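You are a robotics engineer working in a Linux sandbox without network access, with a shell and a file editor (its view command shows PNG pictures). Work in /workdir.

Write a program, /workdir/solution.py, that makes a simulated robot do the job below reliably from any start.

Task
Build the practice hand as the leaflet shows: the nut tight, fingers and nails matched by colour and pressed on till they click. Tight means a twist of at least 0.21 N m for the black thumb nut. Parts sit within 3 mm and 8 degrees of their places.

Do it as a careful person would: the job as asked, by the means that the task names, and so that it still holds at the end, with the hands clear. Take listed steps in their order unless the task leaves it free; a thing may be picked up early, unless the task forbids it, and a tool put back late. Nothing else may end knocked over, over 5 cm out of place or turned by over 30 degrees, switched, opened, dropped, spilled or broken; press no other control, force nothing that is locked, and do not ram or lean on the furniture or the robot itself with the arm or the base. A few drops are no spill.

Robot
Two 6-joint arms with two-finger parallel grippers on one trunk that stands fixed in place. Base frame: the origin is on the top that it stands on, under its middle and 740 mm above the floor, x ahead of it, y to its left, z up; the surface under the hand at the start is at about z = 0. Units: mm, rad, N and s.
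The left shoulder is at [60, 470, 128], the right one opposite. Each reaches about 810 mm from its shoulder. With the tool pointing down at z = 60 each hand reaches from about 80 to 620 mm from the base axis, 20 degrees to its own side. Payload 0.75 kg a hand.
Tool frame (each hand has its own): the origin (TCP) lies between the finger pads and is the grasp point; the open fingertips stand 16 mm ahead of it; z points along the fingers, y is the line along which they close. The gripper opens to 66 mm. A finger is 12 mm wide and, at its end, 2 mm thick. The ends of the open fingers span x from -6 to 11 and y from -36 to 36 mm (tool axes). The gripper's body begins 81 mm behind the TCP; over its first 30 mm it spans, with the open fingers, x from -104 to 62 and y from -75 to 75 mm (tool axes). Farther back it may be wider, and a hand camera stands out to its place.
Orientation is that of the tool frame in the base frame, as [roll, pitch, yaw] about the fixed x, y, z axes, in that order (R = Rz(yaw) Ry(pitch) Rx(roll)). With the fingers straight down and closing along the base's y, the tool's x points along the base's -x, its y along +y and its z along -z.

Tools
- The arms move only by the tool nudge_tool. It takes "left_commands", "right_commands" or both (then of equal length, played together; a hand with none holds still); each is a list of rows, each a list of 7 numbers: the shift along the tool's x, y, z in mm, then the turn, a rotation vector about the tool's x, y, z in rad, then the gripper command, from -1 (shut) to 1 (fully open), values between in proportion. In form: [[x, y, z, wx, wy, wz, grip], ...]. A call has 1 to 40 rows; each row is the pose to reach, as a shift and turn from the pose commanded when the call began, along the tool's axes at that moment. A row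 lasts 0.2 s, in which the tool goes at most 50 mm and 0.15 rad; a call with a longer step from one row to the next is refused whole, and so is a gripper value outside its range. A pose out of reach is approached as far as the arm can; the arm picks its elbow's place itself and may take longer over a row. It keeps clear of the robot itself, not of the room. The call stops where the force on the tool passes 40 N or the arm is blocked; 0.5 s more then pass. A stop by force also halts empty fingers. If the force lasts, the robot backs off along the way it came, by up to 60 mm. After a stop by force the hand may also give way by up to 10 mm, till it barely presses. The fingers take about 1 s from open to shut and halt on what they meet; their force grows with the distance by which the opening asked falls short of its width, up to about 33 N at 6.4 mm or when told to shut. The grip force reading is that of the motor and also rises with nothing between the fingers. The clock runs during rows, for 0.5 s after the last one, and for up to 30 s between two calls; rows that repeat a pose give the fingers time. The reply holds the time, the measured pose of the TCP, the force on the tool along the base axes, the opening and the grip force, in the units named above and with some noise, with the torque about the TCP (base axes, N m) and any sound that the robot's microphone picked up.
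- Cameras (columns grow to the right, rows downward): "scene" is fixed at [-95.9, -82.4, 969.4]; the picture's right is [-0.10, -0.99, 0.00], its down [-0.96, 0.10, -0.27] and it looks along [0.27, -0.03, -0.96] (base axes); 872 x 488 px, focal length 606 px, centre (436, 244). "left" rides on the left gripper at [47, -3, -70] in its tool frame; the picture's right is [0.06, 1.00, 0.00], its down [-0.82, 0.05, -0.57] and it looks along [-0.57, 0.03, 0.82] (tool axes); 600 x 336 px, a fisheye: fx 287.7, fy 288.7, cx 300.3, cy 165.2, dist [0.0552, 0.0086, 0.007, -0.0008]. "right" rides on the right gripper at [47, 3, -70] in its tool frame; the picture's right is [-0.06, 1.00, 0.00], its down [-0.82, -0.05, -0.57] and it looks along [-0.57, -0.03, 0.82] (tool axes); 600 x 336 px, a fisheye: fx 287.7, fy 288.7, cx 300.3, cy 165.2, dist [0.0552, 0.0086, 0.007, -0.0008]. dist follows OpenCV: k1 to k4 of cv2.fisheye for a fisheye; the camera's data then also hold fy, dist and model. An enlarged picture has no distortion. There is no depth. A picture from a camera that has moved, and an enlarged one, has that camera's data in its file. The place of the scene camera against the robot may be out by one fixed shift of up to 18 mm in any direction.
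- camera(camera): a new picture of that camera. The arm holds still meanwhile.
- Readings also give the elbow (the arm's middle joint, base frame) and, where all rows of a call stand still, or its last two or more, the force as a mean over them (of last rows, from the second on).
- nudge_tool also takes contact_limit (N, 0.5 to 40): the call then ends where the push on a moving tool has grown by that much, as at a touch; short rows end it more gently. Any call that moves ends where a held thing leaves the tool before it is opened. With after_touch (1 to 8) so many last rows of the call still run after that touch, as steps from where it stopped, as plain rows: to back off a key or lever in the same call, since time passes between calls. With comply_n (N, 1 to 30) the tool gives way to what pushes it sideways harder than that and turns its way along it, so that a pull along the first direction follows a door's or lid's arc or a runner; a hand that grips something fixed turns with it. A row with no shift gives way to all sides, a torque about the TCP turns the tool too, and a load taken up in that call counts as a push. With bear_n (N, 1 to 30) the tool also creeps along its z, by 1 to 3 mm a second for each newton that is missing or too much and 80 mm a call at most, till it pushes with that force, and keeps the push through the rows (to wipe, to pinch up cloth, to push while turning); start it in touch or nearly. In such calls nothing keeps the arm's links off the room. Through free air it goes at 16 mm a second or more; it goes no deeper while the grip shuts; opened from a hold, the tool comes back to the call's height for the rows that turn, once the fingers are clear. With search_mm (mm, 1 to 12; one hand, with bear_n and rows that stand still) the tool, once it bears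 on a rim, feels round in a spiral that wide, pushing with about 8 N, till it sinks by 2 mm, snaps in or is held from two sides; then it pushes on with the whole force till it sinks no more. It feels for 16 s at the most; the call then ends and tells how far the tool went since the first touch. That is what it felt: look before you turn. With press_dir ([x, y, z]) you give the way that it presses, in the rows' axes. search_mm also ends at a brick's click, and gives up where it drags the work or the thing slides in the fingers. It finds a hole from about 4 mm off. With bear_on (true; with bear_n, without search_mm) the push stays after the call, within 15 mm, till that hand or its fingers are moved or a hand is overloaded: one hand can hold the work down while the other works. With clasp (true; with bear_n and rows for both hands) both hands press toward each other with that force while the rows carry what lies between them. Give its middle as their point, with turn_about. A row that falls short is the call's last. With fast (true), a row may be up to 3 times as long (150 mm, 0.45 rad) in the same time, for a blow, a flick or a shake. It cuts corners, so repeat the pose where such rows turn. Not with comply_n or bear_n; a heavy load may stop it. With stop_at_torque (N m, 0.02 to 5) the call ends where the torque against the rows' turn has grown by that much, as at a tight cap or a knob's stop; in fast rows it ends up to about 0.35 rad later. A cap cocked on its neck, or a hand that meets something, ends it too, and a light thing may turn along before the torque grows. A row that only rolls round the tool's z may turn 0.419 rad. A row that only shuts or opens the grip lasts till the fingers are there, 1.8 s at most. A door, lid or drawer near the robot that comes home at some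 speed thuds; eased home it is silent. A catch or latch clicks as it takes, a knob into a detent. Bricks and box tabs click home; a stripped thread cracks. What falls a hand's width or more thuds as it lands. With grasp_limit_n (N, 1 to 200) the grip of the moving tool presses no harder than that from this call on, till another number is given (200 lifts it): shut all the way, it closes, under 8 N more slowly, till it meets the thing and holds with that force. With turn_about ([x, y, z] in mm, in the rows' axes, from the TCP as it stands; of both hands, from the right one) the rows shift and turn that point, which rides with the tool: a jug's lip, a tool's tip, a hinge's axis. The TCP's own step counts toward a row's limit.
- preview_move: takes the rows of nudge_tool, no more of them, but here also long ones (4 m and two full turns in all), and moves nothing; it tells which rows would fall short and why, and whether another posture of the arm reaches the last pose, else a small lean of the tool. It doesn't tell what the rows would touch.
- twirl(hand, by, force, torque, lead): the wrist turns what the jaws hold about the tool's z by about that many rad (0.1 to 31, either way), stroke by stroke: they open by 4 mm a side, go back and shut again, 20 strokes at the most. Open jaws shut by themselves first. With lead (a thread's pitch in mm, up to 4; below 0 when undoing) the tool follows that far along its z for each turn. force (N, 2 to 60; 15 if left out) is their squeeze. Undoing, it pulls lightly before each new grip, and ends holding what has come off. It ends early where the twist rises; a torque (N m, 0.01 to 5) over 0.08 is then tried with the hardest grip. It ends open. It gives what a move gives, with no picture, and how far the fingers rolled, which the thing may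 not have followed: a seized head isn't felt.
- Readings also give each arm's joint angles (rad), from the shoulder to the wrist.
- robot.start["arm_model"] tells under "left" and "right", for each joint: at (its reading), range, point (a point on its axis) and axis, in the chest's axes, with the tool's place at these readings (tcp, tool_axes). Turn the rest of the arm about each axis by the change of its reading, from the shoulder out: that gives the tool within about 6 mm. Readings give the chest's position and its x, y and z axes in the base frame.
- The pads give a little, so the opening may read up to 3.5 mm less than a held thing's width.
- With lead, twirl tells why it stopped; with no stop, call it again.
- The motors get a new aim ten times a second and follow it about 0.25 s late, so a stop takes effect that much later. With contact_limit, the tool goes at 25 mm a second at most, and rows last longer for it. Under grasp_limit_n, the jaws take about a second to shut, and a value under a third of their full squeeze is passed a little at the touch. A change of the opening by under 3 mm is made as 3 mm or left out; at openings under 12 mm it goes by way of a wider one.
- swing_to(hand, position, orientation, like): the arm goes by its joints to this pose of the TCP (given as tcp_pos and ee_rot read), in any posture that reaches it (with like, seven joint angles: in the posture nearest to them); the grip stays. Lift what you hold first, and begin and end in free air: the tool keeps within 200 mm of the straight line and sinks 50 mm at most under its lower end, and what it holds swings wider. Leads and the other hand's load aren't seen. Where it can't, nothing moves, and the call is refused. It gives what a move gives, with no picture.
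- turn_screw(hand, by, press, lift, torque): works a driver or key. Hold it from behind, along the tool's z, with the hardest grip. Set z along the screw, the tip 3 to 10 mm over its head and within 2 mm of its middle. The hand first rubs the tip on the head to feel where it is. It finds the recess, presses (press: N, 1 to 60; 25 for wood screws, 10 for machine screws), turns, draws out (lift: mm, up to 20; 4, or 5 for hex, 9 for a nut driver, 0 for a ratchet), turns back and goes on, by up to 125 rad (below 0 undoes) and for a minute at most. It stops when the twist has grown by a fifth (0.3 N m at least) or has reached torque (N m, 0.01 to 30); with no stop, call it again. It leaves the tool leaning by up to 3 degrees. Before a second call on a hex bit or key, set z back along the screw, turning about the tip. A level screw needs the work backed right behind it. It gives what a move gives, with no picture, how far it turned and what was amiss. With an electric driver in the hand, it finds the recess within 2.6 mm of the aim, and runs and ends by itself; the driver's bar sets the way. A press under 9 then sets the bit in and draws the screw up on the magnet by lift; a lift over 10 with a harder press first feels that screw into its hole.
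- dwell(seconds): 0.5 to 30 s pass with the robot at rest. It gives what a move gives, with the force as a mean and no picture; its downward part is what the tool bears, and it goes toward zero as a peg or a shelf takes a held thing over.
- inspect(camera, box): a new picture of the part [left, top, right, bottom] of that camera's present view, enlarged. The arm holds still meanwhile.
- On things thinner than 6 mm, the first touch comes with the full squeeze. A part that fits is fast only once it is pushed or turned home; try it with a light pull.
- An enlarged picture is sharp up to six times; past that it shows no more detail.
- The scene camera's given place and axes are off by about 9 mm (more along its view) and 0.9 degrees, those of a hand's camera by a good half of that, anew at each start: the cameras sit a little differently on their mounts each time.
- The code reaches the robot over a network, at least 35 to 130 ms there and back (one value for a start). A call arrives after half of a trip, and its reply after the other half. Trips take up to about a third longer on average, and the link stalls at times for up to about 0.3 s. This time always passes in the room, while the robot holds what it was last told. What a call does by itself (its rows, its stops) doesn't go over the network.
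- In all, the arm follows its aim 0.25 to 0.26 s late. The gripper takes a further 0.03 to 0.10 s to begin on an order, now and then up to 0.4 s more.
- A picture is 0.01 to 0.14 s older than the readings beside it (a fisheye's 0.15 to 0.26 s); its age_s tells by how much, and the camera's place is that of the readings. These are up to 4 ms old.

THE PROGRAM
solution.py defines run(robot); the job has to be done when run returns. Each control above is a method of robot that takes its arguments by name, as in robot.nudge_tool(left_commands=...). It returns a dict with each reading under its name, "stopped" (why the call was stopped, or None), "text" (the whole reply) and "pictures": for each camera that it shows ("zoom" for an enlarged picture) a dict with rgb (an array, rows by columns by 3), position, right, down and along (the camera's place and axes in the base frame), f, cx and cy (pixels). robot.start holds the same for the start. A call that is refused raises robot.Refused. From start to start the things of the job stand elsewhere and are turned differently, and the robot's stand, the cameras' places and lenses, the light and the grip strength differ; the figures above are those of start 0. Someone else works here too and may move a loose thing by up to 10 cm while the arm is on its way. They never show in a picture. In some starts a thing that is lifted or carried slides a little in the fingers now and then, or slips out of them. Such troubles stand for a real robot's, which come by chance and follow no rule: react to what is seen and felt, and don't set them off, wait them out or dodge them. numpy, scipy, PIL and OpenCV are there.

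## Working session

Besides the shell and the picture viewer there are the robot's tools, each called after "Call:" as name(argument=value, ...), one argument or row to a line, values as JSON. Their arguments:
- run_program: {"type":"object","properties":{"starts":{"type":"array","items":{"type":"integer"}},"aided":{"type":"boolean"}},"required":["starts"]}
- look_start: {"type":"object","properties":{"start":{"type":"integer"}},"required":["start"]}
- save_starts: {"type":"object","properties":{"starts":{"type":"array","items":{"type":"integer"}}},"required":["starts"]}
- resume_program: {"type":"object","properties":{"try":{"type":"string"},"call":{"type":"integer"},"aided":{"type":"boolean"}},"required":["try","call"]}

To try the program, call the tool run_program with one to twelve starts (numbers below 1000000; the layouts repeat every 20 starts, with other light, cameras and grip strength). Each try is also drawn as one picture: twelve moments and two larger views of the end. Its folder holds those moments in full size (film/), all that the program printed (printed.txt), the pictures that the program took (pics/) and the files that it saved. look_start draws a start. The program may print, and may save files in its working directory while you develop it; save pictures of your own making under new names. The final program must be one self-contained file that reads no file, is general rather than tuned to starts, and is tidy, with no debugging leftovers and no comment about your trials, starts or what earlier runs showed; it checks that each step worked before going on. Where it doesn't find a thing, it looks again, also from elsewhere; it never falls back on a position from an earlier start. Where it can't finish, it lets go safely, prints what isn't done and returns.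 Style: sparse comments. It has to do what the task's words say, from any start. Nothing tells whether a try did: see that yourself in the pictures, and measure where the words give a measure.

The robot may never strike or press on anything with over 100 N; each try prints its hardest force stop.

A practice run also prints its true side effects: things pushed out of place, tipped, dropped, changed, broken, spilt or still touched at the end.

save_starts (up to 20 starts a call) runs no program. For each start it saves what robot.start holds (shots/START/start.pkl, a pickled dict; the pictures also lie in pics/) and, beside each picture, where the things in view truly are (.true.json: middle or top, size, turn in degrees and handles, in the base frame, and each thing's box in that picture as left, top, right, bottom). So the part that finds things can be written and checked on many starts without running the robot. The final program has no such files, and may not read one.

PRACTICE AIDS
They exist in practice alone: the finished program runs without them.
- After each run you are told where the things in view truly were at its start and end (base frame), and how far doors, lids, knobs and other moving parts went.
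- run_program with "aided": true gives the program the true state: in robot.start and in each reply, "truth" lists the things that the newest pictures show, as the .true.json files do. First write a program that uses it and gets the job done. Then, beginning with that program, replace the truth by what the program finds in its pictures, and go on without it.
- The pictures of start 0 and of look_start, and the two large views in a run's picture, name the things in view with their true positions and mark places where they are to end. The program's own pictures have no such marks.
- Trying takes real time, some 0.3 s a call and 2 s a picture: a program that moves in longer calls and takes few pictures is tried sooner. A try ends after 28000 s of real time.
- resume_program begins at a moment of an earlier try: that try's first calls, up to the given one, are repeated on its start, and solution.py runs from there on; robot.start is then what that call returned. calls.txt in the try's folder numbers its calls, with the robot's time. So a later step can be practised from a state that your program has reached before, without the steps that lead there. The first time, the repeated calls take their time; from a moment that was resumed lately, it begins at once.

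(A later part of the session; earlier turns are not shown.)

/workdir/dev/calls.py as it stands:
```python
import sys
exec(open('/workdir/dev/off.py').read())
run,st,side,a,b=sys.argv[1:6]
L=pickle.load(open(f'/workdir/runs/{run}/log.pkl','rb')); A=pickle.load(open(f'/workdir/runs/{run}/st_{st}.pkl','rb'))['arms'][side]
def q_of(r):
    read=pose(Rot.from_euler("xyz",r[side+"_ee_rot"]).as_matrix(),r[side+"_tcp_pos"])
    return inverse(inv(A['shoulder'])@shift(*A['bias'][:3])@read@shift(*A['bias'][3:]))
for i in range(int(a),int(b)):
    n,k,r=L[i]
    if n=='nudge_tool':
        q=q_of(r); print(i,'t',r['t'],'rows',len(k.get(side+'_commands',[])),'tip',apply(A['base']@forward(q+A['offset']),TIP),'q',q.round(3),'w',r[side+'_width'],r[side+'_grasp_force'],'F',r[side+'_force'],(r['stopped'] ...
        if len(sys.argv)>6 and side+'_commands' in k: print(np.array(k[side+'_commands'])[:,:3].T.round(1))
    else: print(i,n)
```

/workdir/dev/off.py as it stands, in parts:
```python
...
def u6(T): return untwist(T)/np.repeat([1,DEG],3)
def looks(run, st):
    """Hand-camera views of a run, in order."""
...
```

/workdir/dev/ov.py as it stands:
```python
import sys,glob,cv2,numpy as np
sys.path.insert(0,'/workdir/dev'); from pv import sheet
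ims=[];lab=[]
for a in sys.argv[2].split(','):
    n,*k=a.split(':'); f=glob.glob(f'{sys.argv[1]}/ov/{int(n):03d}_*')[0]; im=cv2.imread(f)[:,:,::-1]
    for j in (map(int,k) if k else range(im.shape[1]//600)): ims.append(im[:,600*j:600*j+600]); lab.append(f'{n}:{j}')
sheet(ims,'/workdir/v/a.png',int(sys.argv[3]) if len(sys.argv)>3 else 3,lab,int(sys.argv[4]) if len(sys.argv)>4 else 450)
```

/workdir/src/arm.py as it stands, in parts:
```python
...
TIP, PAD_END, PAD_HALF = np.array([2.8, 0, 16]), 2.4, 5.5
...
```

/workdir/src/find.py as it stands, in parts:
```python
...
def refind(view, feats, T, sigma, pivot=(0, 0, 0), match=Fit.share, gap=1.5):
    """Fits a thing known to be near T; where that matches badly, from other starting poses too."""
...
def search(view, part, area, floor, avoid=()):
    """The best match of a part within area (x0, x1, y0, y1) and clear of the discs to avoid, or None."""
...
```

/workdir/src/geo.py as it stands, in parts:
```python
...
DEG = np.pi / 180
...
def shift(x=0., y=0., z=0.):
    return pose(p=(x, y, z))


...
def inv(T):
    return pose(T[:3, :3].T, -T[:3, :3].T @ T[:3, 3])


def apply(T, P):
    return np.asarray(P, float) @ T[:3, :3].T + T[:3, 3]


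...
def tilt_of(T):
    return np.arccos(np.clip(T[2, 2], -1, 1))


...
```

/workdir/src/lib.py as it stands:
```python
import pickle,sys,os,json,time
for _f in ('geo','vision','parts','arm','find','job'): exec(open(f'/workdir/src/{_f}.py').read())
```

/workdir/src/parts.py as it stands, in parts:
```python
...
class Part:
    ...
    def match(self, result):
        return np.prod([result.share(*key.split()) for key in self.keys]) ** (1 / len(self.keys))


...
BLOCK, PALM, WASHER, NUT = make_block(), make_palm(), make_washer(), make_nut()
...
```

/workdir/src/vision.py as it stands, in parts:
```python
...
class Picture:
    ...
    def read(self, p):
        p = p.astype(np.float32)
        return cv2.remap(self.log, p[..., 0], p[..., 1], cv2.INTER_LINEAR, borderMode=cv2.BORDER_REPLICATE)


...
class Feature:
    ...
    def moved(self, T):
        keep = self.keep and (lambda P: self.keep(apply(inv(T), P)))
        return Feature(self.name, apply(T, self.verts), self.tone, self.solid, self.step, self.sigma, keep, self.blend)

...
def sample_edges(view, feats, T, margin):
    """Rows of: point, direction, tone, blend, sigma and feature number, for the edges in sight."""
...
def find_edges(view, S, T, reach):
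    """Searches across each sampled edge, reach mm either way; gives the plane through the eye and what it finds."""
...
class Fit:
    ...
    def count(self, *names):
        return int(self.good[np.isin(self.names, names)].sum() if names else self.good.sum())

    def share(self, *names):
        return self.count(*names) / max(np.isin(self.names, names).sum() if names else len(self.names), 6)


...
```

```bash
cd /workdir/runs; cat > ../dev/bh.py <<'E'
exec(open('/workdir/dev/off.py').read())
import re
for run in ('062_start53','062_start68','062_start58','060_start48','062_start67','060_start79','062_start62'):
    V,S=looks(run,f'{run}/st_pink_block.pkl')
    V=[v for v in V if v['call']>S['n']][:2]
    T=S['at']['pink block']
    for v in V:
        x,y,_=apply(T,BLOCK.middle)
        r=search(v['view'],BLOCK,(x-60,x+60,y-60,y+60),8) or search(v['view'],BLOCK,(x-60,x+60,y-60,y+60),0)
        if not r: print(run,'none'); continue
        T=r.T
        Sx=sample_edges(v['view'],BLOCK.features,T,.4); m,st,gr,seen=find_edges(v['view'],Sx,T,.8)
        e=-((apply(T,Sx[:,:3])-v['view'].cam[:3,3])*m).sum(1)
        print(run,round(BLOCK.match(r),2),'edge',np.median(e[Sx[:,11]==0]).round(2),'grain',np.median(gr).round(2))
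        for k in (1,2): print('   ',np.median(e[Sx[:,11]==k]).round(2),(e[Sx[:,11]==k]*100).round().astype(int), 'minst',np.percentile(st[Sx[:,11]==k],[10,50]).round(2))
E
python3 ../dev/bh.py
```

```text
062_start53 0.61 edge 0.01 grain 0.18
    0.28 [  3   2  -2 -50  31  32  33  33  32  31  26  26  35  26  26  30  29  27  30  35  35  31  29  27  18  25  14   7] minst [0.21 0.3 ]
    0.33 [18 15 20 17 27 34 39 41 42 38 41 44 44 47 50 46 42 41 37 33 30 27 24 18 13 14 14 15] minst [0.25 0.37]
062_start53 0.5 edge 0.01 grain 0.14
    0.32 [ 5  0 16 27 33 33 34 35 30 30 31 38 42 43 36 38 35 27 27 36 38 29 38 37 30 10 24 15] minst [0.17 0.3 ]
    0.3 [23 21 26 22 29 34 35 41 45 -6 40 47 49 49 50 47 45 38 39 31 28 29 24 23 19 20 20 21] minst [0.23 0.34]
062_start68 0.78 edge 0.02 grain 0.17
    0.22 [-1 -3 -3 -9 14 23 20 27 31 28 20 27 28 32 32 26 28 24 30 29 31 18  9  6  0  3 -1  0] minst [0.25 0.33]
    0.22 [  9  11   9   7  16  22  22  30 -30  21  21  33  37  37  40  33  38  38  29  23  28  24  17  12  10   9   9   9] minst [0.24 0.32]
062_start68 0.61 edge 0.0 grain 0.13
    0.22 [ 5  2 -8 -2 32 34 31 32 33 31 18 34 32 34 26 22 22 18 27 34 18 13 35  5  2  5  3 11] minst [0.15 0.26]
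    0.31 [25 24 19 15 18 23 31 31 36 20 20 33 33 30 33 35 38 38 42 38 38 36 33 30 22 26 24 25] minst [0.18 0.28]
062_start58 0.82 edge 0.01 grain 0.17
    0.24 [28 29 28 17  8  5  3  1  2 17 20 24 26 26 29 27 27 22 23 27 25 26 26 22 27 27 18 22] minst [0.3  0.47]
    0.17 [ 6  3  5  4 14 21 27 26 20 16 12 15 19 20 27 32 31 29 27 24 21 19 13 14 10 10  8 10] minst [0.24 0.43]
062_start58 0.76 edge 0.01 grain 0.13
    0.27 [35 30 29 15  2  2  6 17 18 20 20 20 26 33 33 33 33 33 29 30 30 35 30 26 23 16 16 27] minst [0.25 0.41]
    0.22 [12  9 13 11 20 25 28 39 41 28 25 21 25 25 25 26 30 28 24 23 15 21 12 13  7  8 12 11] minst [0.22 0.36]
060_start48 0.8 edge 0.01 grain 0.17
    0.24 [  2   0  -8 -60  24  32  31  31  33  27  25  25  26  22  25  29  24  29  29  30  24  13   8   6   2   3   3   4] minst [0.23 0.34]
    0.22 [ 18  17  17  18  22  25  33  36 -46   6   9  15  30  22  30  41  37  21  31  38  37  33  29  25  17  16  14  18] minst [0.24 0.29]
060_start48 0.68 edge 0.0 grain 0.13
    0.26 [  4   0 -14  28  26  29  27  35  35  24  29  12  42  29  38  29  41  32  35  41  -4   5   2   2   5   3   5   6] minst [0.19 0.29]
    0.26 [27 21 20 17 20 27 29 38 36 37 34  7 12 13 15 10  7 42 42 45 41 39 34 27 25 22 22 26] minst [0.16 0.33]
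062_start67 0.97 edge 0.0 grain 0.17
    0.1 [11  9  5  3 11 13 12 11 10  9  7  9  8  6  7  6  8  7 15 18 21 21 13 11  9 11 14 14] minst [0.36 0.48]
    0.15 [14 13 11  5  9 10 15 20 18 25 32 36 35 20 13 11  8  9 19 20 22 20 18 18 13 13 15 15] minst [0.23 0.5 ]
062_start67 0.96 edge -0.0 grain 0.14
    0.12 [11 10 13 15 18 11 15 15 12 10 12 11 14 15 12  4  9  8 19 24 25 27 16 12 10 12 12 12] minst [0.31 0.39]
    0.18 [18 15 11  5  7 12 15 17 19 19 33 36 36 17 13 12 11  9 19 22 19 21 19 19 18 18 17 18] minst [0.25 0.46]
060_start79 0.98 edge 0.0 grain 0.17
    0.19 [17 15 10  8  9  8 19 20 21 19 17 19 22 22 23 20 19 11 18 20 23 25 25 23 16 20 21 22] minst [0.38 0.45]
    0.13 [10 11 10  9 16 18  9  7  9 11 14 18 22 22 24 21 29 22 20 22 18 14 11 12  5  8 11  9] minst [0.33 0.42]
060_start79 1.0 edge -0.0 grain 0.14
    0.14 [14 10  5  3 13 14 15 16 14 14 14 17 17 19 22 14 14  6 13 15 18 22 22 14 10 13 13 15] minst [0.38 0.47]
    0.14 [13 12 11 11 13 18 23 19  7  7  9 14 15 18 21 17 21 22 18 17 15 15 14 11 10 12 14 15] minst [0.33 0.39]
062_start62 0.83 edge -0.0 grain 0.19
    0.22 [  9   8   1 -44  19  23  23  24  22  22  24  20  22  22  29  24  26  24  31  38  35  31  28  21  10  11  13  14] minst [0.27 0.39]
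    0.22 [12 14 14 14 15 20 23 27 33  5 13 21 27 32 37 37 35 32 32 34 33 29 23 17 12 10 12 13] minst [0.37 0.4 ]
062_start62 0.77 edge -0.0 grain 0.13
    0.21 [13  4  0 24 32 35 31 32 31 27 27 14 20 29 16  9  9 15 21 35 40  3  3 10  5 11 30 30] minst [0.17 0.26]
    0.23 [20 23 21 21 22 23 23 28 26  3  4 11 16 21 25 30 31 30 31 33 29 28 25 24 16 17 19 27] minst [0.3  0.36]
```

```bash
cd /workdir/runs; cat > ../dev/margins.py <<'E'
import glob,re,numpy as np,collections,sys
K={'block':['edge','hole'],'palm':['hole','peg'],'washer':['edge','hole'],'nut':['edge','hole'],'finger':['dot slot','edge'],'nail':['edge']}
P=collections.defaultdict(list);Sr=collections.defaultdict(list);H=collections.defaultdict(list)
for f in sorted(sum((glob.glob(g+'/notes.txt') for g in sys.argv[1:]),[])):
    L=[l for l in open(f) if not re.match(r'\s+(grip|#|sink)',l)]
    for i,l in enumerate(L[:-1]):
        m=re.match(r'\s+ov\d+ ([a-z ]+) ([\d.]+) d \[.*?\] (.*)',l)
        if m and m[1]!='asm':
            k=m[1].split()[-1]
            c={a:(int(b),int(d)) for a,b,d in re.findall(r'(\w+) (\d+)/(\d+)',m[3])}
            if k not in K: continue
            mt=np.prod([sum(c.get(x,(0,0))[0] for x in key.split())/max(sum(c.get(x,(0,0))[1] for x in key.split()),6) for key in K[k]])**(1/len(K[k]))
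            if 'search' in L[i-1]:
                P[k].append((round(mt,2),f.split('/')[0]))
                s=re.search(r'\), [-\d.]+, [-\d.]+, -?\d+, ([\d.]+)',L[i-1])
                if s: Sr[k].append((float(s[1]),f.split('/')[0]))
            elif L[i+1].startswith('picked'): H[k].append((float(m[2]),f.split('/')[0]))
for n,D in (('pick',P),('search',Sr),('inhand',H)):
    for k,v in D.items():
        v.sort(); print(n,k,len(v),'median',v[len(v)//2][0],' '.join(f'{a}@{b[:3]}_{b[9:]}' for a,b in v[:9]))
E
python3 ../dev/margins.py '05[78]_*' '06[02]_*'
```

```text
pick block 59 median 0.83 0.42@062_53 0.42@062_53 0.44@062_53 0.44@062_53 0.48@062_53 0.48@062_53 0.5@062_53 0.5@062_53 0.58@062_53
pick palm 49 median 0.95 0.11@057_33 0.92@057_25 0.92@060_79 0.93@058_59 0.93@062_54 0.94@057_33 0.94@060_44 0.94@060_51 0.94@062_52
pick washer 81 median 1.0 0.0@060_41 0.0@060_41 0.0@060_41 0.0@060_41 0.0@060_41 0.0@060_41 0.0@060_41 0.0@060_41 0.0@060_41
pick nut 46 median 0.77 0.41@058_38 0.55@058_26 0.65@058_49 0.67@057_39 0.68@058_23 0.69@062_58 0.7@057_22 0.7@057_33 0.7@060_51
pick finger 352 median 0.91 0.0@057_56 0.0@057_56 0.0@060_45 0.0@060_45 0.0@062_62 0.07@060_45 0.13@058_23 0.17@060_45 0.19@058_23
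pick nail 228 median 0.98 0.76@057_25 0.82@057_24 0.9@057_39 0.91@057_39 0.92@057_39 0.92@057_39 0.94@057_39 0.94@058_34 0.94@058_59
search block 59 median 0.91 0.61@062_53 0.61@062_53 0.61@062_53 0.61@062_53 0.69@058_28 0.73@057_24 0.73@058_59 0.76@062_53 0.76@062_68
search palm 49 median 0.98 0.88@057_33 0.9@057_33 0.9@058_34 0.94@062_57 0.96@057_56 0.96@060_41 0.97@057_24 0.97@057_30 0.97@057_37
search washer 76 median 1.0 0.77@060_41 0.85@062_55 0.87@057_22 0.88@060_40 0.88@060_41 0.88@062_57 0.88@062_68 0.88@062_68 0.89@057_20
search nut 46 median 0.75 0.6@057_39 0.61@057_36 0.61@058_23 0.62@062_55 0.63@057_33 0.63@058_69 0.65@062_62 0.66@058_34 0.66@060_47
search finger 338 median 0.96 0.46@058_23 0.46@058_23 0.46@058_23 0.46@058_23 0.47@058_23 0.47@058_23 0.48@058_23 0.48@058_23 0.48@058_23
search nail 228 median 0.99 0.78@057_56 0.79@057_25 0.79@060_46 0.8@058_59 0.81@060_43 0.82@060_40 0.85@057_35 0.86@057_24 0.86@057_37
inhand block 49 median 0.94 0.79@057_30 0.83@058_59 0.84@058_28 0.84@062_68 0.85@060_48 0.87@060_50 0.88@057_22 0.88@062_63 0.89@058_23
inhand palm 47 median 0.74 0.48@057_35 0.5@060_44 0.51@060_48 0.52@057_24 0.52@058_27 0.52@058_28 0.54@062_55 0.54@062_67 0.56@058_26
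inhand washer 50 median 1.0 0.86@060_47 0.86@062_68 0.94@062_68 1.0@057_20 1.0@057_22 1.0@057_24 1.0@057_25 1.0@057_30 1.0@057_33
inhand nut 44 median 0.82 0.73@062_58 0.75@057_33 0.76@060_50 0.76@060_51 0.77@062_67 0.78@057_36 0.78@058_69 0.78@060_40 0.78@060_46
inhand finger 216 median 0.93 0.67@058_38 0.73@062_58 0.77@058_34 0.77@060_45 0.77@062_62 0.78@057_22 0.78@060_42 0.78@060_44 0.81@060_51
inhand nail 228 median 0.94 0.85@057_24 0.86@058_31 0.87@058_59 0.87@058_69 0.88@057_39 0.88@058_27 0.88@058_31 0.88@058_49 0.88@058_49
```

```bash
cd /workdir/runs; python3 ../dev/ov.py 062_start68 45:0,55:0,56:0,59:1,72:0,76:0,83:0,84:0,85:0 3 480; python3 ../dev/calls.py 062_start68 washer right 368 396 | cut -c1-190; grep -E "STOP|force" 062_start68/notes.txt | cut -c1-200
```

```text
368 preview_move
369 t 671.9 rows 4 tip [349.41 -20.27  68.87] q [ 0.87  0.91  0.63  0.25  1.76 -2.62] w 35.6 0.1 F [0.3, -0.4, -6.0] 
370 inspect
371 preview_move
372 t 678.1 rows 13 tip [350.88 -28.78  29.07] q [ 0.98  0.68  1.16 -0.05  1.26 -2.09] w 35.6 0.0 F [2.7, 2.6, 4.7] 
373 inspect
374 t 681.1 rows 10 tip [353.93 -27.28  21.76] q [ 0.98  0.69  1.16 -0.05  1.23 -2.09] w 35.6 0.1 F [5.9, 4.9, 8.8] 
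375 t 683.7 rows 10 tip [354.09 -28.85  20.38] q [ 0.98  0.69  1.16 -0.06  1.23 -2.08] w 35.8 0.3 F [5.4, 2.4, 10.9] 
376 t 686.3 rows 10 tip [354.45 -28.14  19.77] q [ 0.98  0.7   1.16 -0.06  1.24 -2.08] w 35.8 0.9 F [7.5, 3.6, 11.5] 
377 t 688.9 rows 10 tip [355.03 -28.59  17.96] q [ 0.98  0.7   1.16 -0.06  1.23 -2.09] w 35.8 0.1 F [9.3, 5.0, 13.3] 
378 t 691.5 rows 10 tip [355.35 -29.7   16.97] q [ 0.98  0.7   1.16 -0.06  1.23 -2.08] w 35.6 0.1 F [8.3, 0.7, 13.4] 
379 t 694.0 rows 10 tip [355.55 -31.54  15.48] q [ 0.98  0.7   1.17 -0.07  1.23 -2.08] w 36.0 0.5 F [15.1, 6.6, 15.0] 
380 t 696.8 rows 11 tip [355.3  -31.74  15.57] q [ 0.97  0.7   1.17 -0.06  1.23 -2.09] w 36.0 0.3 F [11.8, 1.7, 15.6] 
381 t 699.6 rows 11 tip [356.22 -30.82  15.08] q [ 0.98  0.7   1.17 -0.07  1.22 -2.08] w 35.8 0.3 F [18.7, 9.8, 18.6] 
382 t 702.4 rows 11 tip [355.02 -31.44  16.07] q [ 0.98  0.7   1.17 -0.06  1.23 -2.08] w 35.8 0.4 F [16.2, 6.9, 16.7] 
383 t 705.2 rows 11 tip [355.   -31.93  15.57] q [ 0.98  0.7   1.17 -0.06  1.23 -2.09] w 36.0 1.2 F [11.9, 3.6, 16.6] 
384 t 708.2 rows 11 tip [355.31 -30.47  15.27] q [ 0.98  0.7   1.16 -0.06  1.23 -2.08] w 35.8 0.5 F [14.2, 4.7, 17.1] 
385 t 711.0 rows 11 tip [355.75 -31.88  13.58] q [ 0.98  0.7   1.17 -0.07  1.23 -2.09] w 35.8 0.7 F [14.5, 7.3, 17.1] 
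386 t 712.4 rows 4 tip [357.32 -32.85  10.59] q [ 0.97  0.71  1.17 -0.07  1.22 -2.09] w 35.6 0.1 F [12.1, 6.8, 15.2] 
387 t 713.3 rows 2 tip [357.42 -32.95  10.29] q [ 0.97  0.71  1.17 -0.07  1.22 -2.09] w 35.6 0.0 F [10.0, 3.7, 16.4] 
388 t 714.3 rows 2 tip [357.62 -33.11   9.68] q [ 0.97  0.71  1.18 -0.07  1.22 -2.09] w 35.6 0.1 F [9.8, 5.1, 18.6] 
389 t 715.3 rows 2 tip [357.62 -33.11   9.68] q [ 0.97  0.71  1.18 -0.07  1.22 -2.09] w 35.6 0.1 F [6.6, -0.2, 19.2] 
390 t 716.3 rows 2 tip [357.64 -32.97   9.68] q [ 0.97  0.71  1.18 -0.07  1.21 -2.09] w 35.4 0.1 F [13.1, 9.6, 21.9] 
391 t 717.2 rows 2 tip [357.64 -32.97   9.68] q [ 0.97  0.71  1.18 -0.07  1.21 -2.09] w 35.4 0.1 F [10.1, 4.3, 21.3] 
392 t 718.2 rows 2 tip [357.64 -32.97   9.58] q [ 0.97  0.71  1.18 -0.07  1.21 -2.09] w 35.4 0.0 F [12.8, 7.6, 22.1] 
393 t 719.2 rows 2 tip [357.64 -33.08   9.78] q [ 0.97  0.71  1.18 -0.07  1.21 -2.09] w 35.4 0.1 F [0.6, -8.6, 2.7] 
394 t 721.2 rows 3 tip [357.6  -33.94   9.78] q [ 0.97  0.71  1.18 -0.07  1.22 -2.08] w 17.6 15.4 F [6.4, 0.4, 7.3] 
395 t 723.0 rows 6 tip [351.6  -35.84  17.79] q [ 0.97  0.7   1.16 -0.06  1.27 -2.08] w 0.0 0.0 F [2.7, 4.1, -0.4] stopped in row 4 (right hand): the held thing left
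STOP 205 nudge_tool stopped in row 3 (left hand): the held thing left the tool; the commanded pose is now the measured one
STOP 270 nudge_tool stopped in row 40 (left hand): the held thing left the tool; the commanded pose is now the measured one
STOP 320 nudge_tool stopped in row 8 (right hand): the held thing left the tool; the commanded pose is now the measured one
STOP 395 nudge_tool stopped in row 4 (right hand): the held thing left the tool; the commanded pose is now the measured one
STOP 573 nudge_tool stopped in row 11 (right hand): the force on the tool passed its limit at 40 N (the readings are from after th
STOP 598 nudge_tool stopped in row 9 (left hand): the force on the tool passed its limit at 40 N (the readings are from after the 
```

View /workdir/v/a.png

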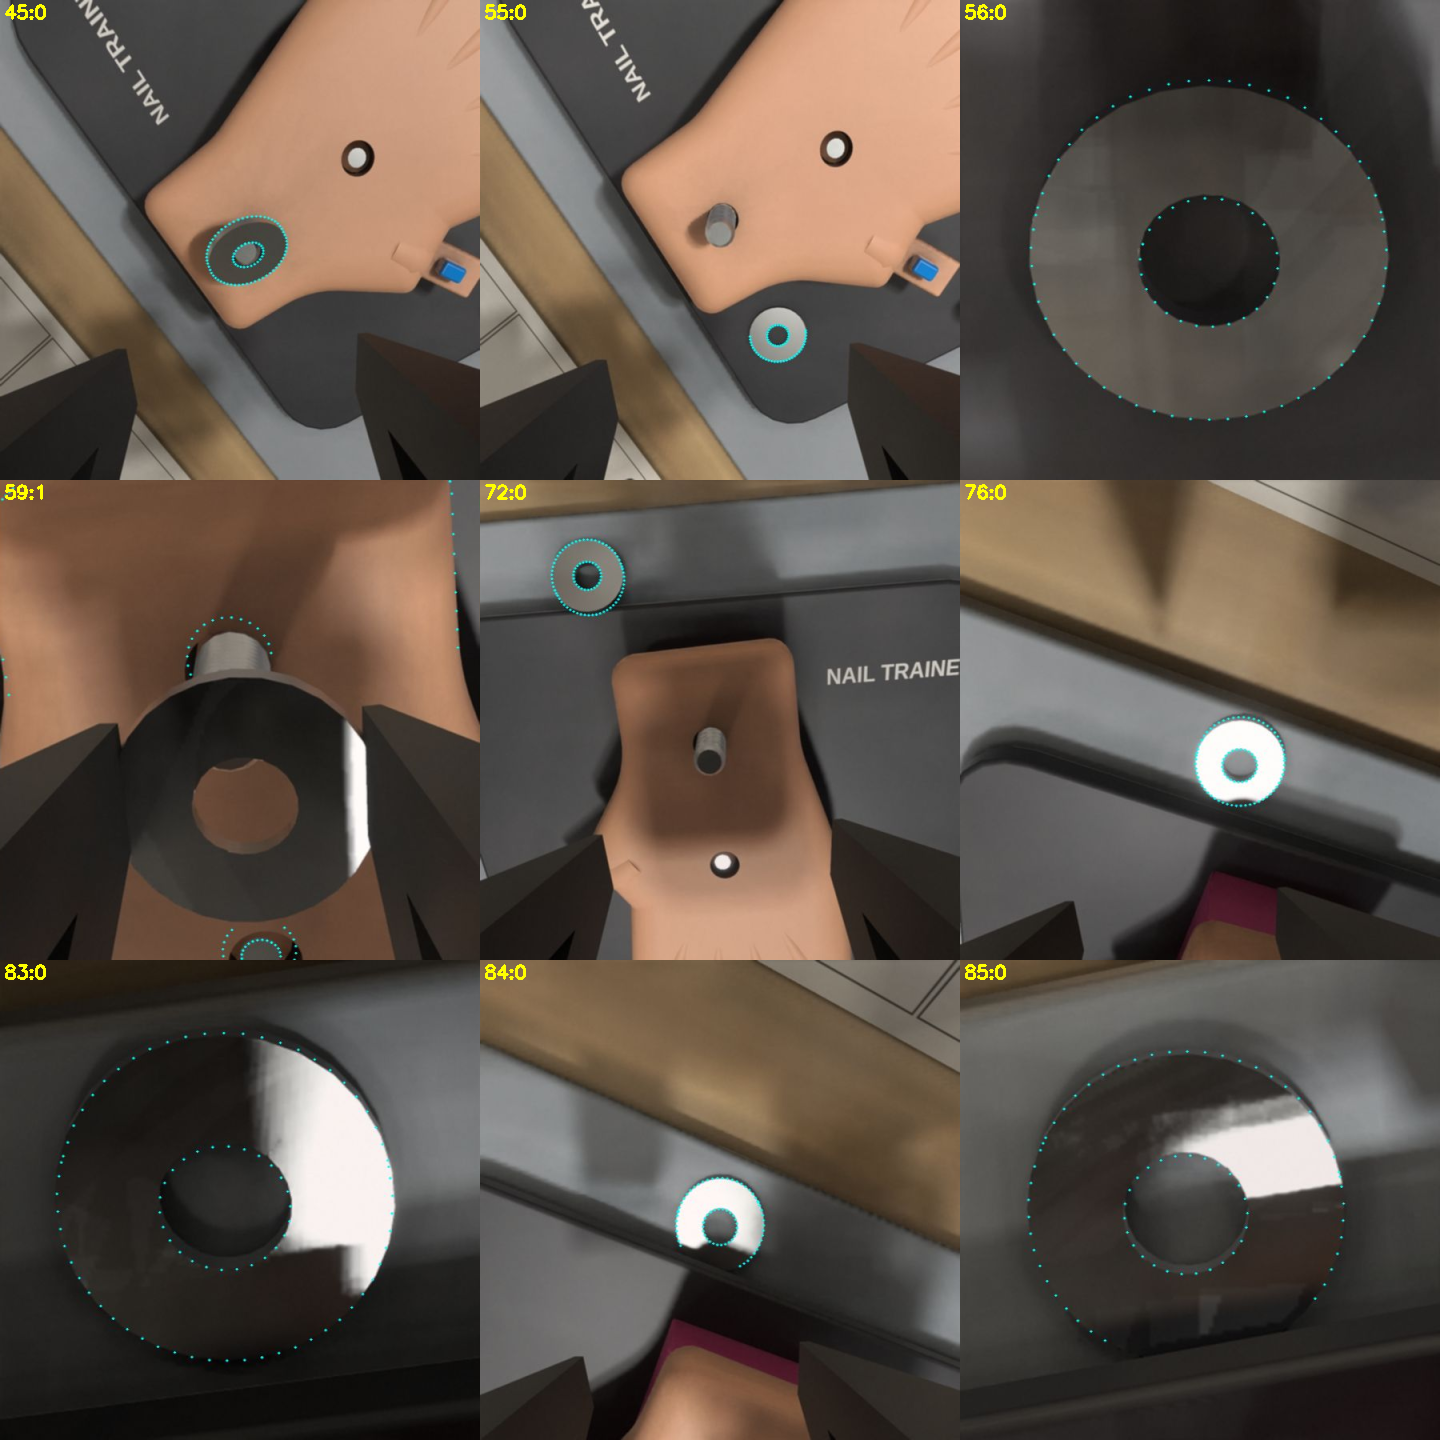

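View /workdir/runs/062_start68/film.png

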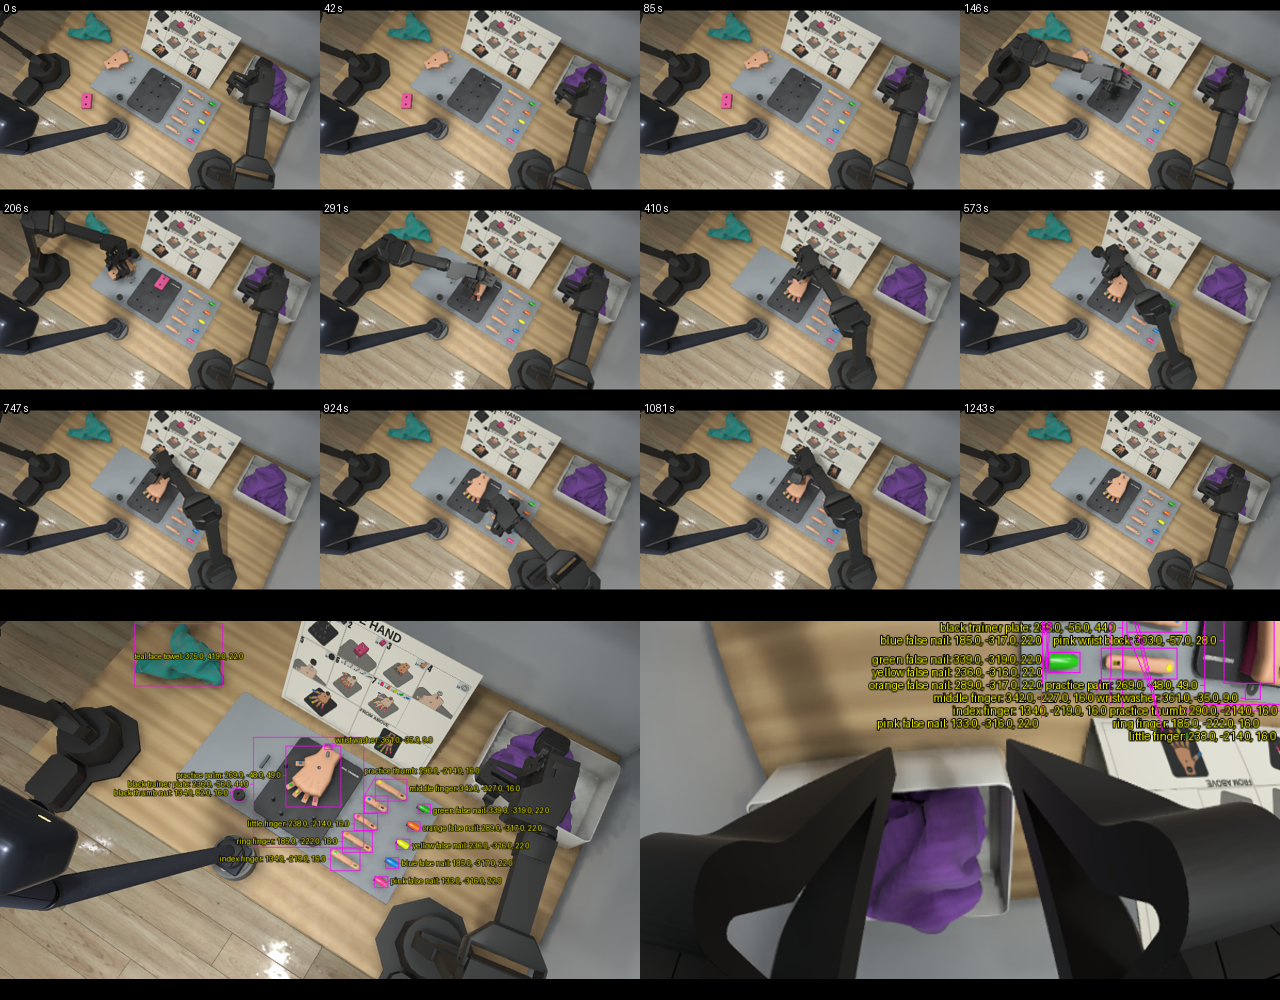

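```bash
cd /workdir/runs; cat > ../dev/s68.py <<'E'
exec(open('/workdir/dev/off.py').read())
run='062_start68'
V,S=looks(run,f'{run}/st_washer.pkl')
built={BY[k]:v for k,v in S['built'].items()}
feats=[f.moved(T) for p,T in built.items() for f in p.features]
plate=S['at']['plate']; spot=np.array([0,0,80.])
for v in V:
    if v['call']>200 and v['call']<335 and len(v['pics'])>1:
        print(v['call'],v['side'],apply(v['tool'],TIP))
        for sg in ((2,2,1.5,.4,.4,.6),(7,7,2,.4,.4,3),(5,5,4,1.5,1.5,2)):
            r=refind(v['view'],feats,plate,sg,spot,gap=1.5 if sg[0]==2 else 4)
            print('    ',round(r.share(),2),u6(inv(plate@shift(*spot))@r.T@shift(*spot)),' '.join(f'{x} {r.count(x)}/{(r.names == x).sum()}' for x in dict.fromkeys(r.names)))
        rp=refind(v['view'],PALM.features,r.T@built[PALM],(1,1,2,2,2,2),(0,0,22))
        print('     palm',round(rp.share(),2),u6(inv(r.T@built[PALM])@rp.T))
E
python3 ../dev/s68.py
```

```text
208 left [305.81 -49.58 133.19]
     0.8 [-0.04 -0.05  0.05 -0.07  0.03  0.05] edge 157/205 post 81/81 top 21/40 stud 21/31 pin 11/25 hole 30/44 peg 113/113 tab 80/101
     0.81 [-0.05 -0.05  0.05 -0.08  0.03  0.05] edge 157/205 post 81/81 top 22/40 stud 21/31 pin 12/25 hole 30/44 peg 113/113 tab 80/101
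     0.81 [-0.05 -0.05  0.04 -0.08  0.03  0.05] edge 157/205 post 81/81 top 21/40 stud 21/31 pin 12/25 hole 30/44 peg 113/113 tab 84/101
     palm 0.74 [ 0.08  0.03  0.63 -0.06  0.05  0.05]
212 left [304.43 -49.92 150.6 ]
     0.79 [-0.16 -0.03 -0.   -0.11  0.07  0.06] edge 166/222 post 81/81 top 20/40 stud 21/31 pin 10/25 hole 31/44 peg 118/118 tab 74/101
     0.79 [-0.16 -0.03  0.   -0.11  0.07  0.06] edge 165/222 post 81/81 top 20/40 stud 21/31 pin 10/25 hole 31/44 peg 118/118 tab 74/101
     0.79 [-0.16 -0.03  0.   -0.12  0.07  0.06] edge 165/222 post 81/81 top 20/40 stud 21/31 pin 10/25 hole 31/44 peg 118/118 tab 74/101
     palm 0.72 [-0.17 -0.13 -0.05 -0.17  0.32 -0.02]
273 left [305.31 -36.21 128.49]
     0.7 [-0.68 -0.27  0.14  0.17  0.05  0.06] edge 154/273 post 86/86 top 21/40 stud 19/31 pin 8/25 hole 43/45 peg 96/101 tab 57/89
     0.7 [-0.68 -0.27  0.14  0.17  0.05  0.05] edge 154/273 post 86/86 top 21/40 stud 19/31 pin 8/25 hole 43/45 peg 96/101 tab 58/89
     0.7 [-0.68 -0.27  0.15  0.17  0.06  0.06] edge 154/273 post 86/86 top 21/40 stud 19/31 pin 8/25 hole 43/45 peg 96/101 tab 53/89
     palm 0.68 [0.08 0.47 0.48 0.99 0.05 0.1 ]
277 left [303.42 -32.02 145.4 ]
     0.79 [-0.31 -0.25  0.34  0.18  0.07  0.11] edge 162/233 post 76/76 top 19/36 stud 31/31 pin 8/25 hole 44/45 peg 111/114 tab 68/94
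     0.79 [-0.31 -0.25  0.34  0.18  0.07  0.11] edge 162/233 post 76/76 top 19/36 stud 31/31 pin 9/25 hole 44/45 peg 111/114 tab 66/94
     0.79 [-0.31 -0.25  0.34  0.19  0.08  0.11] edge 163/233 post 76/76 top 19/36 stud 31/31 pin 9/25 hole 44/45 peg 111/114 tab 65/94
     palm 0.72 [-0.05  0.16  0.17  0.37  0.16  0.02]
313 right [306.9  -54.21  93.44]
     0.53 [-0.4   0.79 -0.44  0.13  0.07  0.03] edge 151/228 post 51/51 top 9/20 stud 7/31 pin 3/25 hole 15/44 peg 14/64 tab 21/46
     0.53 [-0.4   0.82 -0.43  0.12  0.07  0.03] edge 151/228 post 51/51 top 9/20 stud 7/31 pin 2/25 hole 14/44 peg 13/64 tab 21/46
     0.53 [-0.4   0.8  -0.44  0.13  0.07  0.03] edge 151/228 post 51/51 top 9/20 stud 7/31 pin 3/25 hole 15/44 peg 14/64 tab 21/46
     palm 0.72 [ 0.38  0.12  1.47 -0.2  -0.26  1.51]
317 right [308.06 -52.27  85.93]
     0.53 [ 0.57  1.11  2.   -0.83 -0.4   1.58] edge 142/229 post 4/51 top 6/27 stud 8/31 pin 4/25 hole 29/44 peg 48/54 tab 21/37
     0.52 [ 0.56  1.15  2.   -0.83 -0.41  1.62] edge 144/229 post 3/51 top 6/27 stud 9/31 pin 4/25 hole 29/44 peg 47/54 tab 19/37
     0.51 [-0.82  0.49 -0.55  0.15 -0.    0.03] edge 131/227 post 51/51 top 12/23 stud 9/31 pin 4/25 hole 23/44 peg 8/55 tab 8/31
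     palm 0.65 [ 0.27  0.03  0.49 -0.43  0.5   1.42]
323 right [308.74 -54.5  113.81]
     0.51 [-0.87  0.48 -0.81  0.14  0.2   0.04] edge 147/270 post 72/72 top 22/35 stud 11/31 pin 4/25 hole 12/44 peg 20/88 tab 37/74
     0.5 [-0.86  0.46 -0.83  0.15  0.2   0.03] edge 145/270 post 72/72 top 22/35 stud 11/31 pin 4/25 hole 12/44 peg 21/88 tab 35/74
     0.51 [-0.88  0.5  -0.82  0.13  0.19  0.04] edge 147/270 post 72/72 top 22/35 stud 10/31 pin 3/25 hole 12/44 peg 21/88 tab 36/74
     palm 0.69 [ 0.43  0.23  1.39  0.02 -0.53  1.57]
327 right [308.66 -56.33 128.56]
     0.51 [-0.98  0.27 -0.92  0.18  0.14 -0.  ] edge 154/284 post 74/74 top 26/39 stud 9/31 pin 5/25 hole 15/44 peg 21/88 tab 36/88
     0.51 [-0.99  0.19 -0.91  0.21  0.14 -0.02] edge 155/284 post 72/72 top 26/38 stud 10/31 pin 5/25 hole 17/44 peg 21/88 tab 37/88
     0.51 [-0.99  0.17 -0.92  0.23  0.14 -0.02] edge 152/284 post 72/72 top 26/38 stud 10/31 pin 5/25 hole 17/44 peg 22/88 tab 37/88
     palm 0.65 [ 0.62  0.19  1.78 -0.52 -0.74  1.55]
```

```bash
cd /workdir/runs; cat > ../dev/nh.py <<'E'
exec(open('/workdir/dev/off.py').read())
import os
for run in ('062_start55','062_start62','062_start58','060_start47','058_start23','058_start38','058_start26','057_start39','062_start67'):
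    V,S=looks(run,f'{run}/st_thumb_nut.pkl')
    V=[v for v in V if v['call']>S['n']][:2]
    T=S['at']['thumb nut']
    for v in V:
        x,y,_=apply(T,NUT.middle)
        r=search(v['view'],NUT,(x-30,x+30,y-30,y+30),8)
        if not r: print(run,'none'); continue
        T=r.T
        Sx=sample_edges(v['view'],NUT.features,T,.4); m,st,gr,seen=find_edges(v['view'],Sx,T,.8)
        e=-((apply(T,Sx[:,:3])-v['view'].cam[:3,3])*m).sum(1)
        print(run,round(NUT.match(r),2),'tilt',round(tilt_of(T)/DEG),' '.join(f'{x} {r.count(x)}/{(r.names == x).sum()}' for x in dict.fromkeys(r.names)),'grain',np.median(gr).round(2))
        for k in (0,2): print('   ',np.median(e[Sx[:,11]==k]).round(2),(e[Sx[:,11]==k]*100).round().astype(int)[::1+(k==0)], 'st',np.percentile(st[Sx[:,11]==k],[10,50,90]).round(2))
E
python3 ../dev/nh.py
```

```text
062_start55 0.64 tilt 6 edge 42/75 face 23/46 hole 19/26 grain 0.1
    0.02 [  2   8   8   8   6  64  85  62  61  58  19  10  16 -77  34  68 -23   9   4   1  -1  -1  -3  -1  -1  -3   1  -1  -1  -3  -3  -3  -2  -1   2   3   2   2] st [0.02 0.12 0.26]
    -0.21 [-16 -21 -22 -29 -35 -40 -47 -49   5   3   7 -52  18 -45 -39 -39  18 -31  22 -24 -22  10   0  -6  -7  -8] st [0.13 0.22 1.37]
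062_start55 0.77 tilt 0 edge 48/62 face 44/46 hole 20/26 grain 0.06
    -0.0 [-1 -1 -1 -1  1 -1 -1  0  0  0  0  1  2 45 63 58 -1 -1 32 31  1 -1  0 -2  0  0  1  0  0  0 -1] st [0.1  0.2  0.46]
    0.05 [  4   6   7  11   4 -58 -22   2   3   2   7   6   6   6   6   5 -25 -61  16   9 -33   3   3   9   3   7] st [0.03 0.44 1.2 ]
062_start62 0.65 tilt 0 edge 30/62 face 26/46 hole 23/26 grain 0.09
    0.0 [46 -3 23 59  1  0 12  3  1  1  1  1 -1  0 -1 -1 -1 -1 -1 85  1 -2  1 -2 53 42  0  7 -1 -4  0] st [0.02 0.05 0.22]
    0.03 [  3   5   3   3 -30 -44 -59   0   3   3  11   6   5   7   7 -73  12 -57 -42 -32  -2   5   2   7   3   4] st [0.11 0.26 1.05]
062_start62 0.74 tilt 0 edge 35/62 face 36/46 hole 25/26 grain 0.06
    -0.01 [ -1  -1  -2  -1  -1  33  -2  66   1   1   0   0   0  -1  -1  -1   0  -1  -1  -1   0  -1   0  -3  -1   1   1  37 -22  43   0] st [0.01 0.1  0.33]
    0.05 [  4   4   4   6 -18   9   5   1   4   2   8   7   6   6   7   5  12   3  12 -68 -41   4   2   6   3   6] st [0.16 0.38 0.56]
062_start58 0.95 tilt 20 edge 67/75 face 39/46 hole 26/26 grain 0.1
    -0.02 [  3 -14   3   0  -5 -18 -20 -24 -26 -29   2  11  18  12  -3  -5  -7   1   8  10   3 -10 -44 -31 -19  -6  50  10  15  20   5   3   3  -2  -3   0  -2  -4] st [0.13 0.27 0.4 ]
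    -0.06 [ -8  -8  -6  -3   2  -1   1  10  13   9   7   6   2  -6  -7 -10 -11 -12  -9 -12  -5  -5  -8 -10  -9 -10] st [0.33 0.51 0.85]
062_start58 0.89 tilt 32 edge 59/75 face 38/46 hole 26/26 grain 0.06
    -0.01 [  2  -2  -6 -25 -29 -44 -14 -13  12  27 -32 -21  -1   4  11  18  13 -65   4   2   1  -7  -8  -8  -7 -12 -16 -14 -16   6   6   6   6   5   4   9  14  10] st [0.05 0.23 0.36]
    0.01 [-5 -2  2  6 11 -7 15 11 15  9  7  2  5 -2  1 -1  0 -1  5  0  1 -2 -6 -8 -9 -6] st [0.3  0.47 0.87]
060_start47 0.65 tilt 0 edge 32/62 face 23/46 hole 21/26 grain 0.1
    -0.0 [ -4  69  38  61 -11  -3  -8 -41   8  -1  -3   0  -1  -1  -1   0  -3  -1   0  -1  -1   0   0  -5  60  72  -1  64  81  45  53] st [0.02 0.07 0.21]
    0.01 [-40 -48 -55 -62   5   9   2   5   5   1   8 -49   7   4   0 -18   9   3  -4   1   4   5   2  -8 -23 -31] st [0.18 0.32 1.26]
060_start47 0.8 tilt 0 edge 40/62 face 30/46 hole 26/26 grain 0.06
    -0.0 [ -1  -3  -2  -1  -4  -2 -32  55  53 -39  12  30 -49  79  28   0  -2   0   0  -1  -1  -2   0  -1  -1   1   0   0   1  -1  -1] st [0.01 0.09 0.21]
    0.05 [  5   4   4  10   5   9   3   5   5   2   6   3   8   3   2   4  10   6 -18 -23   6   7   4   8   3  10] st [0.28 0.35 0.45]
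058_start23 0.62 tilt 0 edge 26/62 face 32/46 hole 24/26 grain 0.1
    0.01 [ 74  74  38  83  -1  33  39  53  65  53 -10  -5   3  -8  73  43  20  -1  -3  -1  -1  -1  -1  -4  -2  -1  -2   4   1  50  -3] st [0.02 0.04 0.2 ]
    0.02 [-55 -61 -65 -68   3   5   1   3   6   2   3   4  11   8 -16   7   9   2  11  -3   1   7   0 -21 -33 -43] st [0.08 0.26 1.4 ]
058_start23 0.68 tilt 0 edge 29/62 face 26/46 hole 26/26 grain 0.06
    0.01 [43 15 20 -3 -4 -3 28 59 31 35 -4 50 80 46 22 34 -1 -1  0  1  0  0  0 -1  1  0 -1  1 -1 -1 34] st [0.01 0.04 0.19]
    0.05 [3 8 4 5 5 8 2 5 6 3 3 3 9 6 6 7 6 7 9 4 5 7 2 3 2 8] st [0.3  0.36 0.43]
058_start38 0.89 tilt 27 edge 59/75 face 33/46 hole 26/26 grain 0.1
    -0.04 [ -5  -6  -9 -10  -8   4  13  12 -39  32  33  34  25   8  -7 -22  -7 -22 -11  -4  -7  24 -42 -22  -3   5   8   8   5   1   5 -11  -5  -4  -7  -3  -2  -3] st [0.16 0.29 0.46]
    -0.0 [ -9  -6  -1  -3   6   4  10   9   5  -1   0  -5  -4  -3   1   6   9  10  21   5 -58   4  -1  -3  -6  -7] st [0.21 0.49 0.91]
058_start38 0.71 tilt 35 edge 38/75 face 28/46 hole 26/26 grain 0.06
    -0.01 [ -5 -29  12  -1  26 -20 -17 -13 -11  33  13  28  20  -6  17  -5 -16  -6 -26   1 -16 -31   5  -8  25  58  -2  28  10   3  14   1 -17 -35 -56 -38   4 -22] st [0.04 0.22 0.37]
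    0.06 [ 1  0  3  1  3  3  0  7  6  7 12  7 10  6  8  7  7  9  8  8  4  5  4  1  2  1] st [0.21 0.53 0.93]
058_start26 0.78 tilt 0 edge 39/62 face 36/46 hole 25/26 grain 0.09
    0.0 [ 78  82  65  -2  40  48  62 -32 -60   2   1   1   0   0   1   1   1  -1  -1  -2  -2  -1  -2  -5  -1   2  -5   1   1   2  22] st [0.01 0.09 0.29]
    0.04 [  4   3   5   6 -20 -50 -65   3   7   3   3   7  10   5   6   8   3   7  11   5   1   7   2   3   2   8] st [0.13 0.19 0.73]
058_start26 0.61 tilt 0 edge 52/75 face 45/46 hole 14/26 grain 0.06
    0.0 [  1   0   4   1   0  -3  -1   0 -12 -40 -40 -35  28 -11  23  25 -24  25  35   1   0   1  -1   0   0  -2   0  -2   0   0  -1   1   1   0   0  -1   1   3] st [0.02 0.33 0.63]
    0.06 [-32  10   1   4   1  11  56  45  39  61   4   3   7   7   8 -18 -13   9  -4  59  14   9   4   4   2 -43] st [0.03 0.07 0.5 ]
057_start39 0.6 tilt 0 edge 28/62 face 23/46 hole 21/26 grain 0.1
    0.01 [ 59  62  72  48  18   1  72  53 -42  33   8   4   1   3   0  -2  -3   1  -1  -2  -3  -2  -1  -2   7   0  33  29  85  39  53] st [0.01 0.05 0.18]
    0.0 [-18 -28 -37 -45 -50   1   2   5   5   2   6   2   5   3  10 -34 -31 -19  -5  -4   1   7   4   0  -2  -6] st [0.15 0.28 1.4 ]
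057_start39 0.67 tilt 0 edge 29/62 face 33/46 hole 25/26 grain 0.06
    0.0 [29 33 29 47  0 -2 23 -2 40 35 52 24  0  0 -1 -2  0 -1  0  0 -2 -1  0 -2  0  0 -1 39 -1  6 45] st [0.01 0.05 0.21]
    0.05 [  3   8   5   2   4  10   5   4   5   6   6   4   8 -44   9   5   1 -23  10   5   8   7   5   6   3   7] st [0.22 0.3  0.52]
062_start67 0.78 tilt 0 edge 39/62 face 27/46 hole 25/26 grain 0.1
    -0.0 [-50  76 -22  -3   6   6  -1   0  -2  34  -3   0   1   0   0   1   0  -1   0  -1   2   2   0  -2  -2  -1  -3  45  -7  31  61] st [0.02 0.1  0.25]
    0.04 [  3   8   6   9   4   4   2   1 -43   8   7  -1   0   3  12   6   6   5   6   6   5   6 -18   2   3   2] st [0.11 0.24 1.3 ]
062_start67 0.74 tilt 0 edge 35/62 face 40/46 hole 25/26 grain 0.06
    -0.0 [  1   0 -25  -1  79  -1   1  38 -14 -26   0   0   0   0   1   1   0   0  -1   0  -1  -1  -1  -4  -1  10  46  -1  39  -2   1] st [0.01 0.11 0.28]
    0.04 [ 2 10  4  6  2  3  1  2  3  3  6  2  3  3  9  6  7  6  6  6  5  7  4 13  4  3] st [0.15 0.42 0.71]
```

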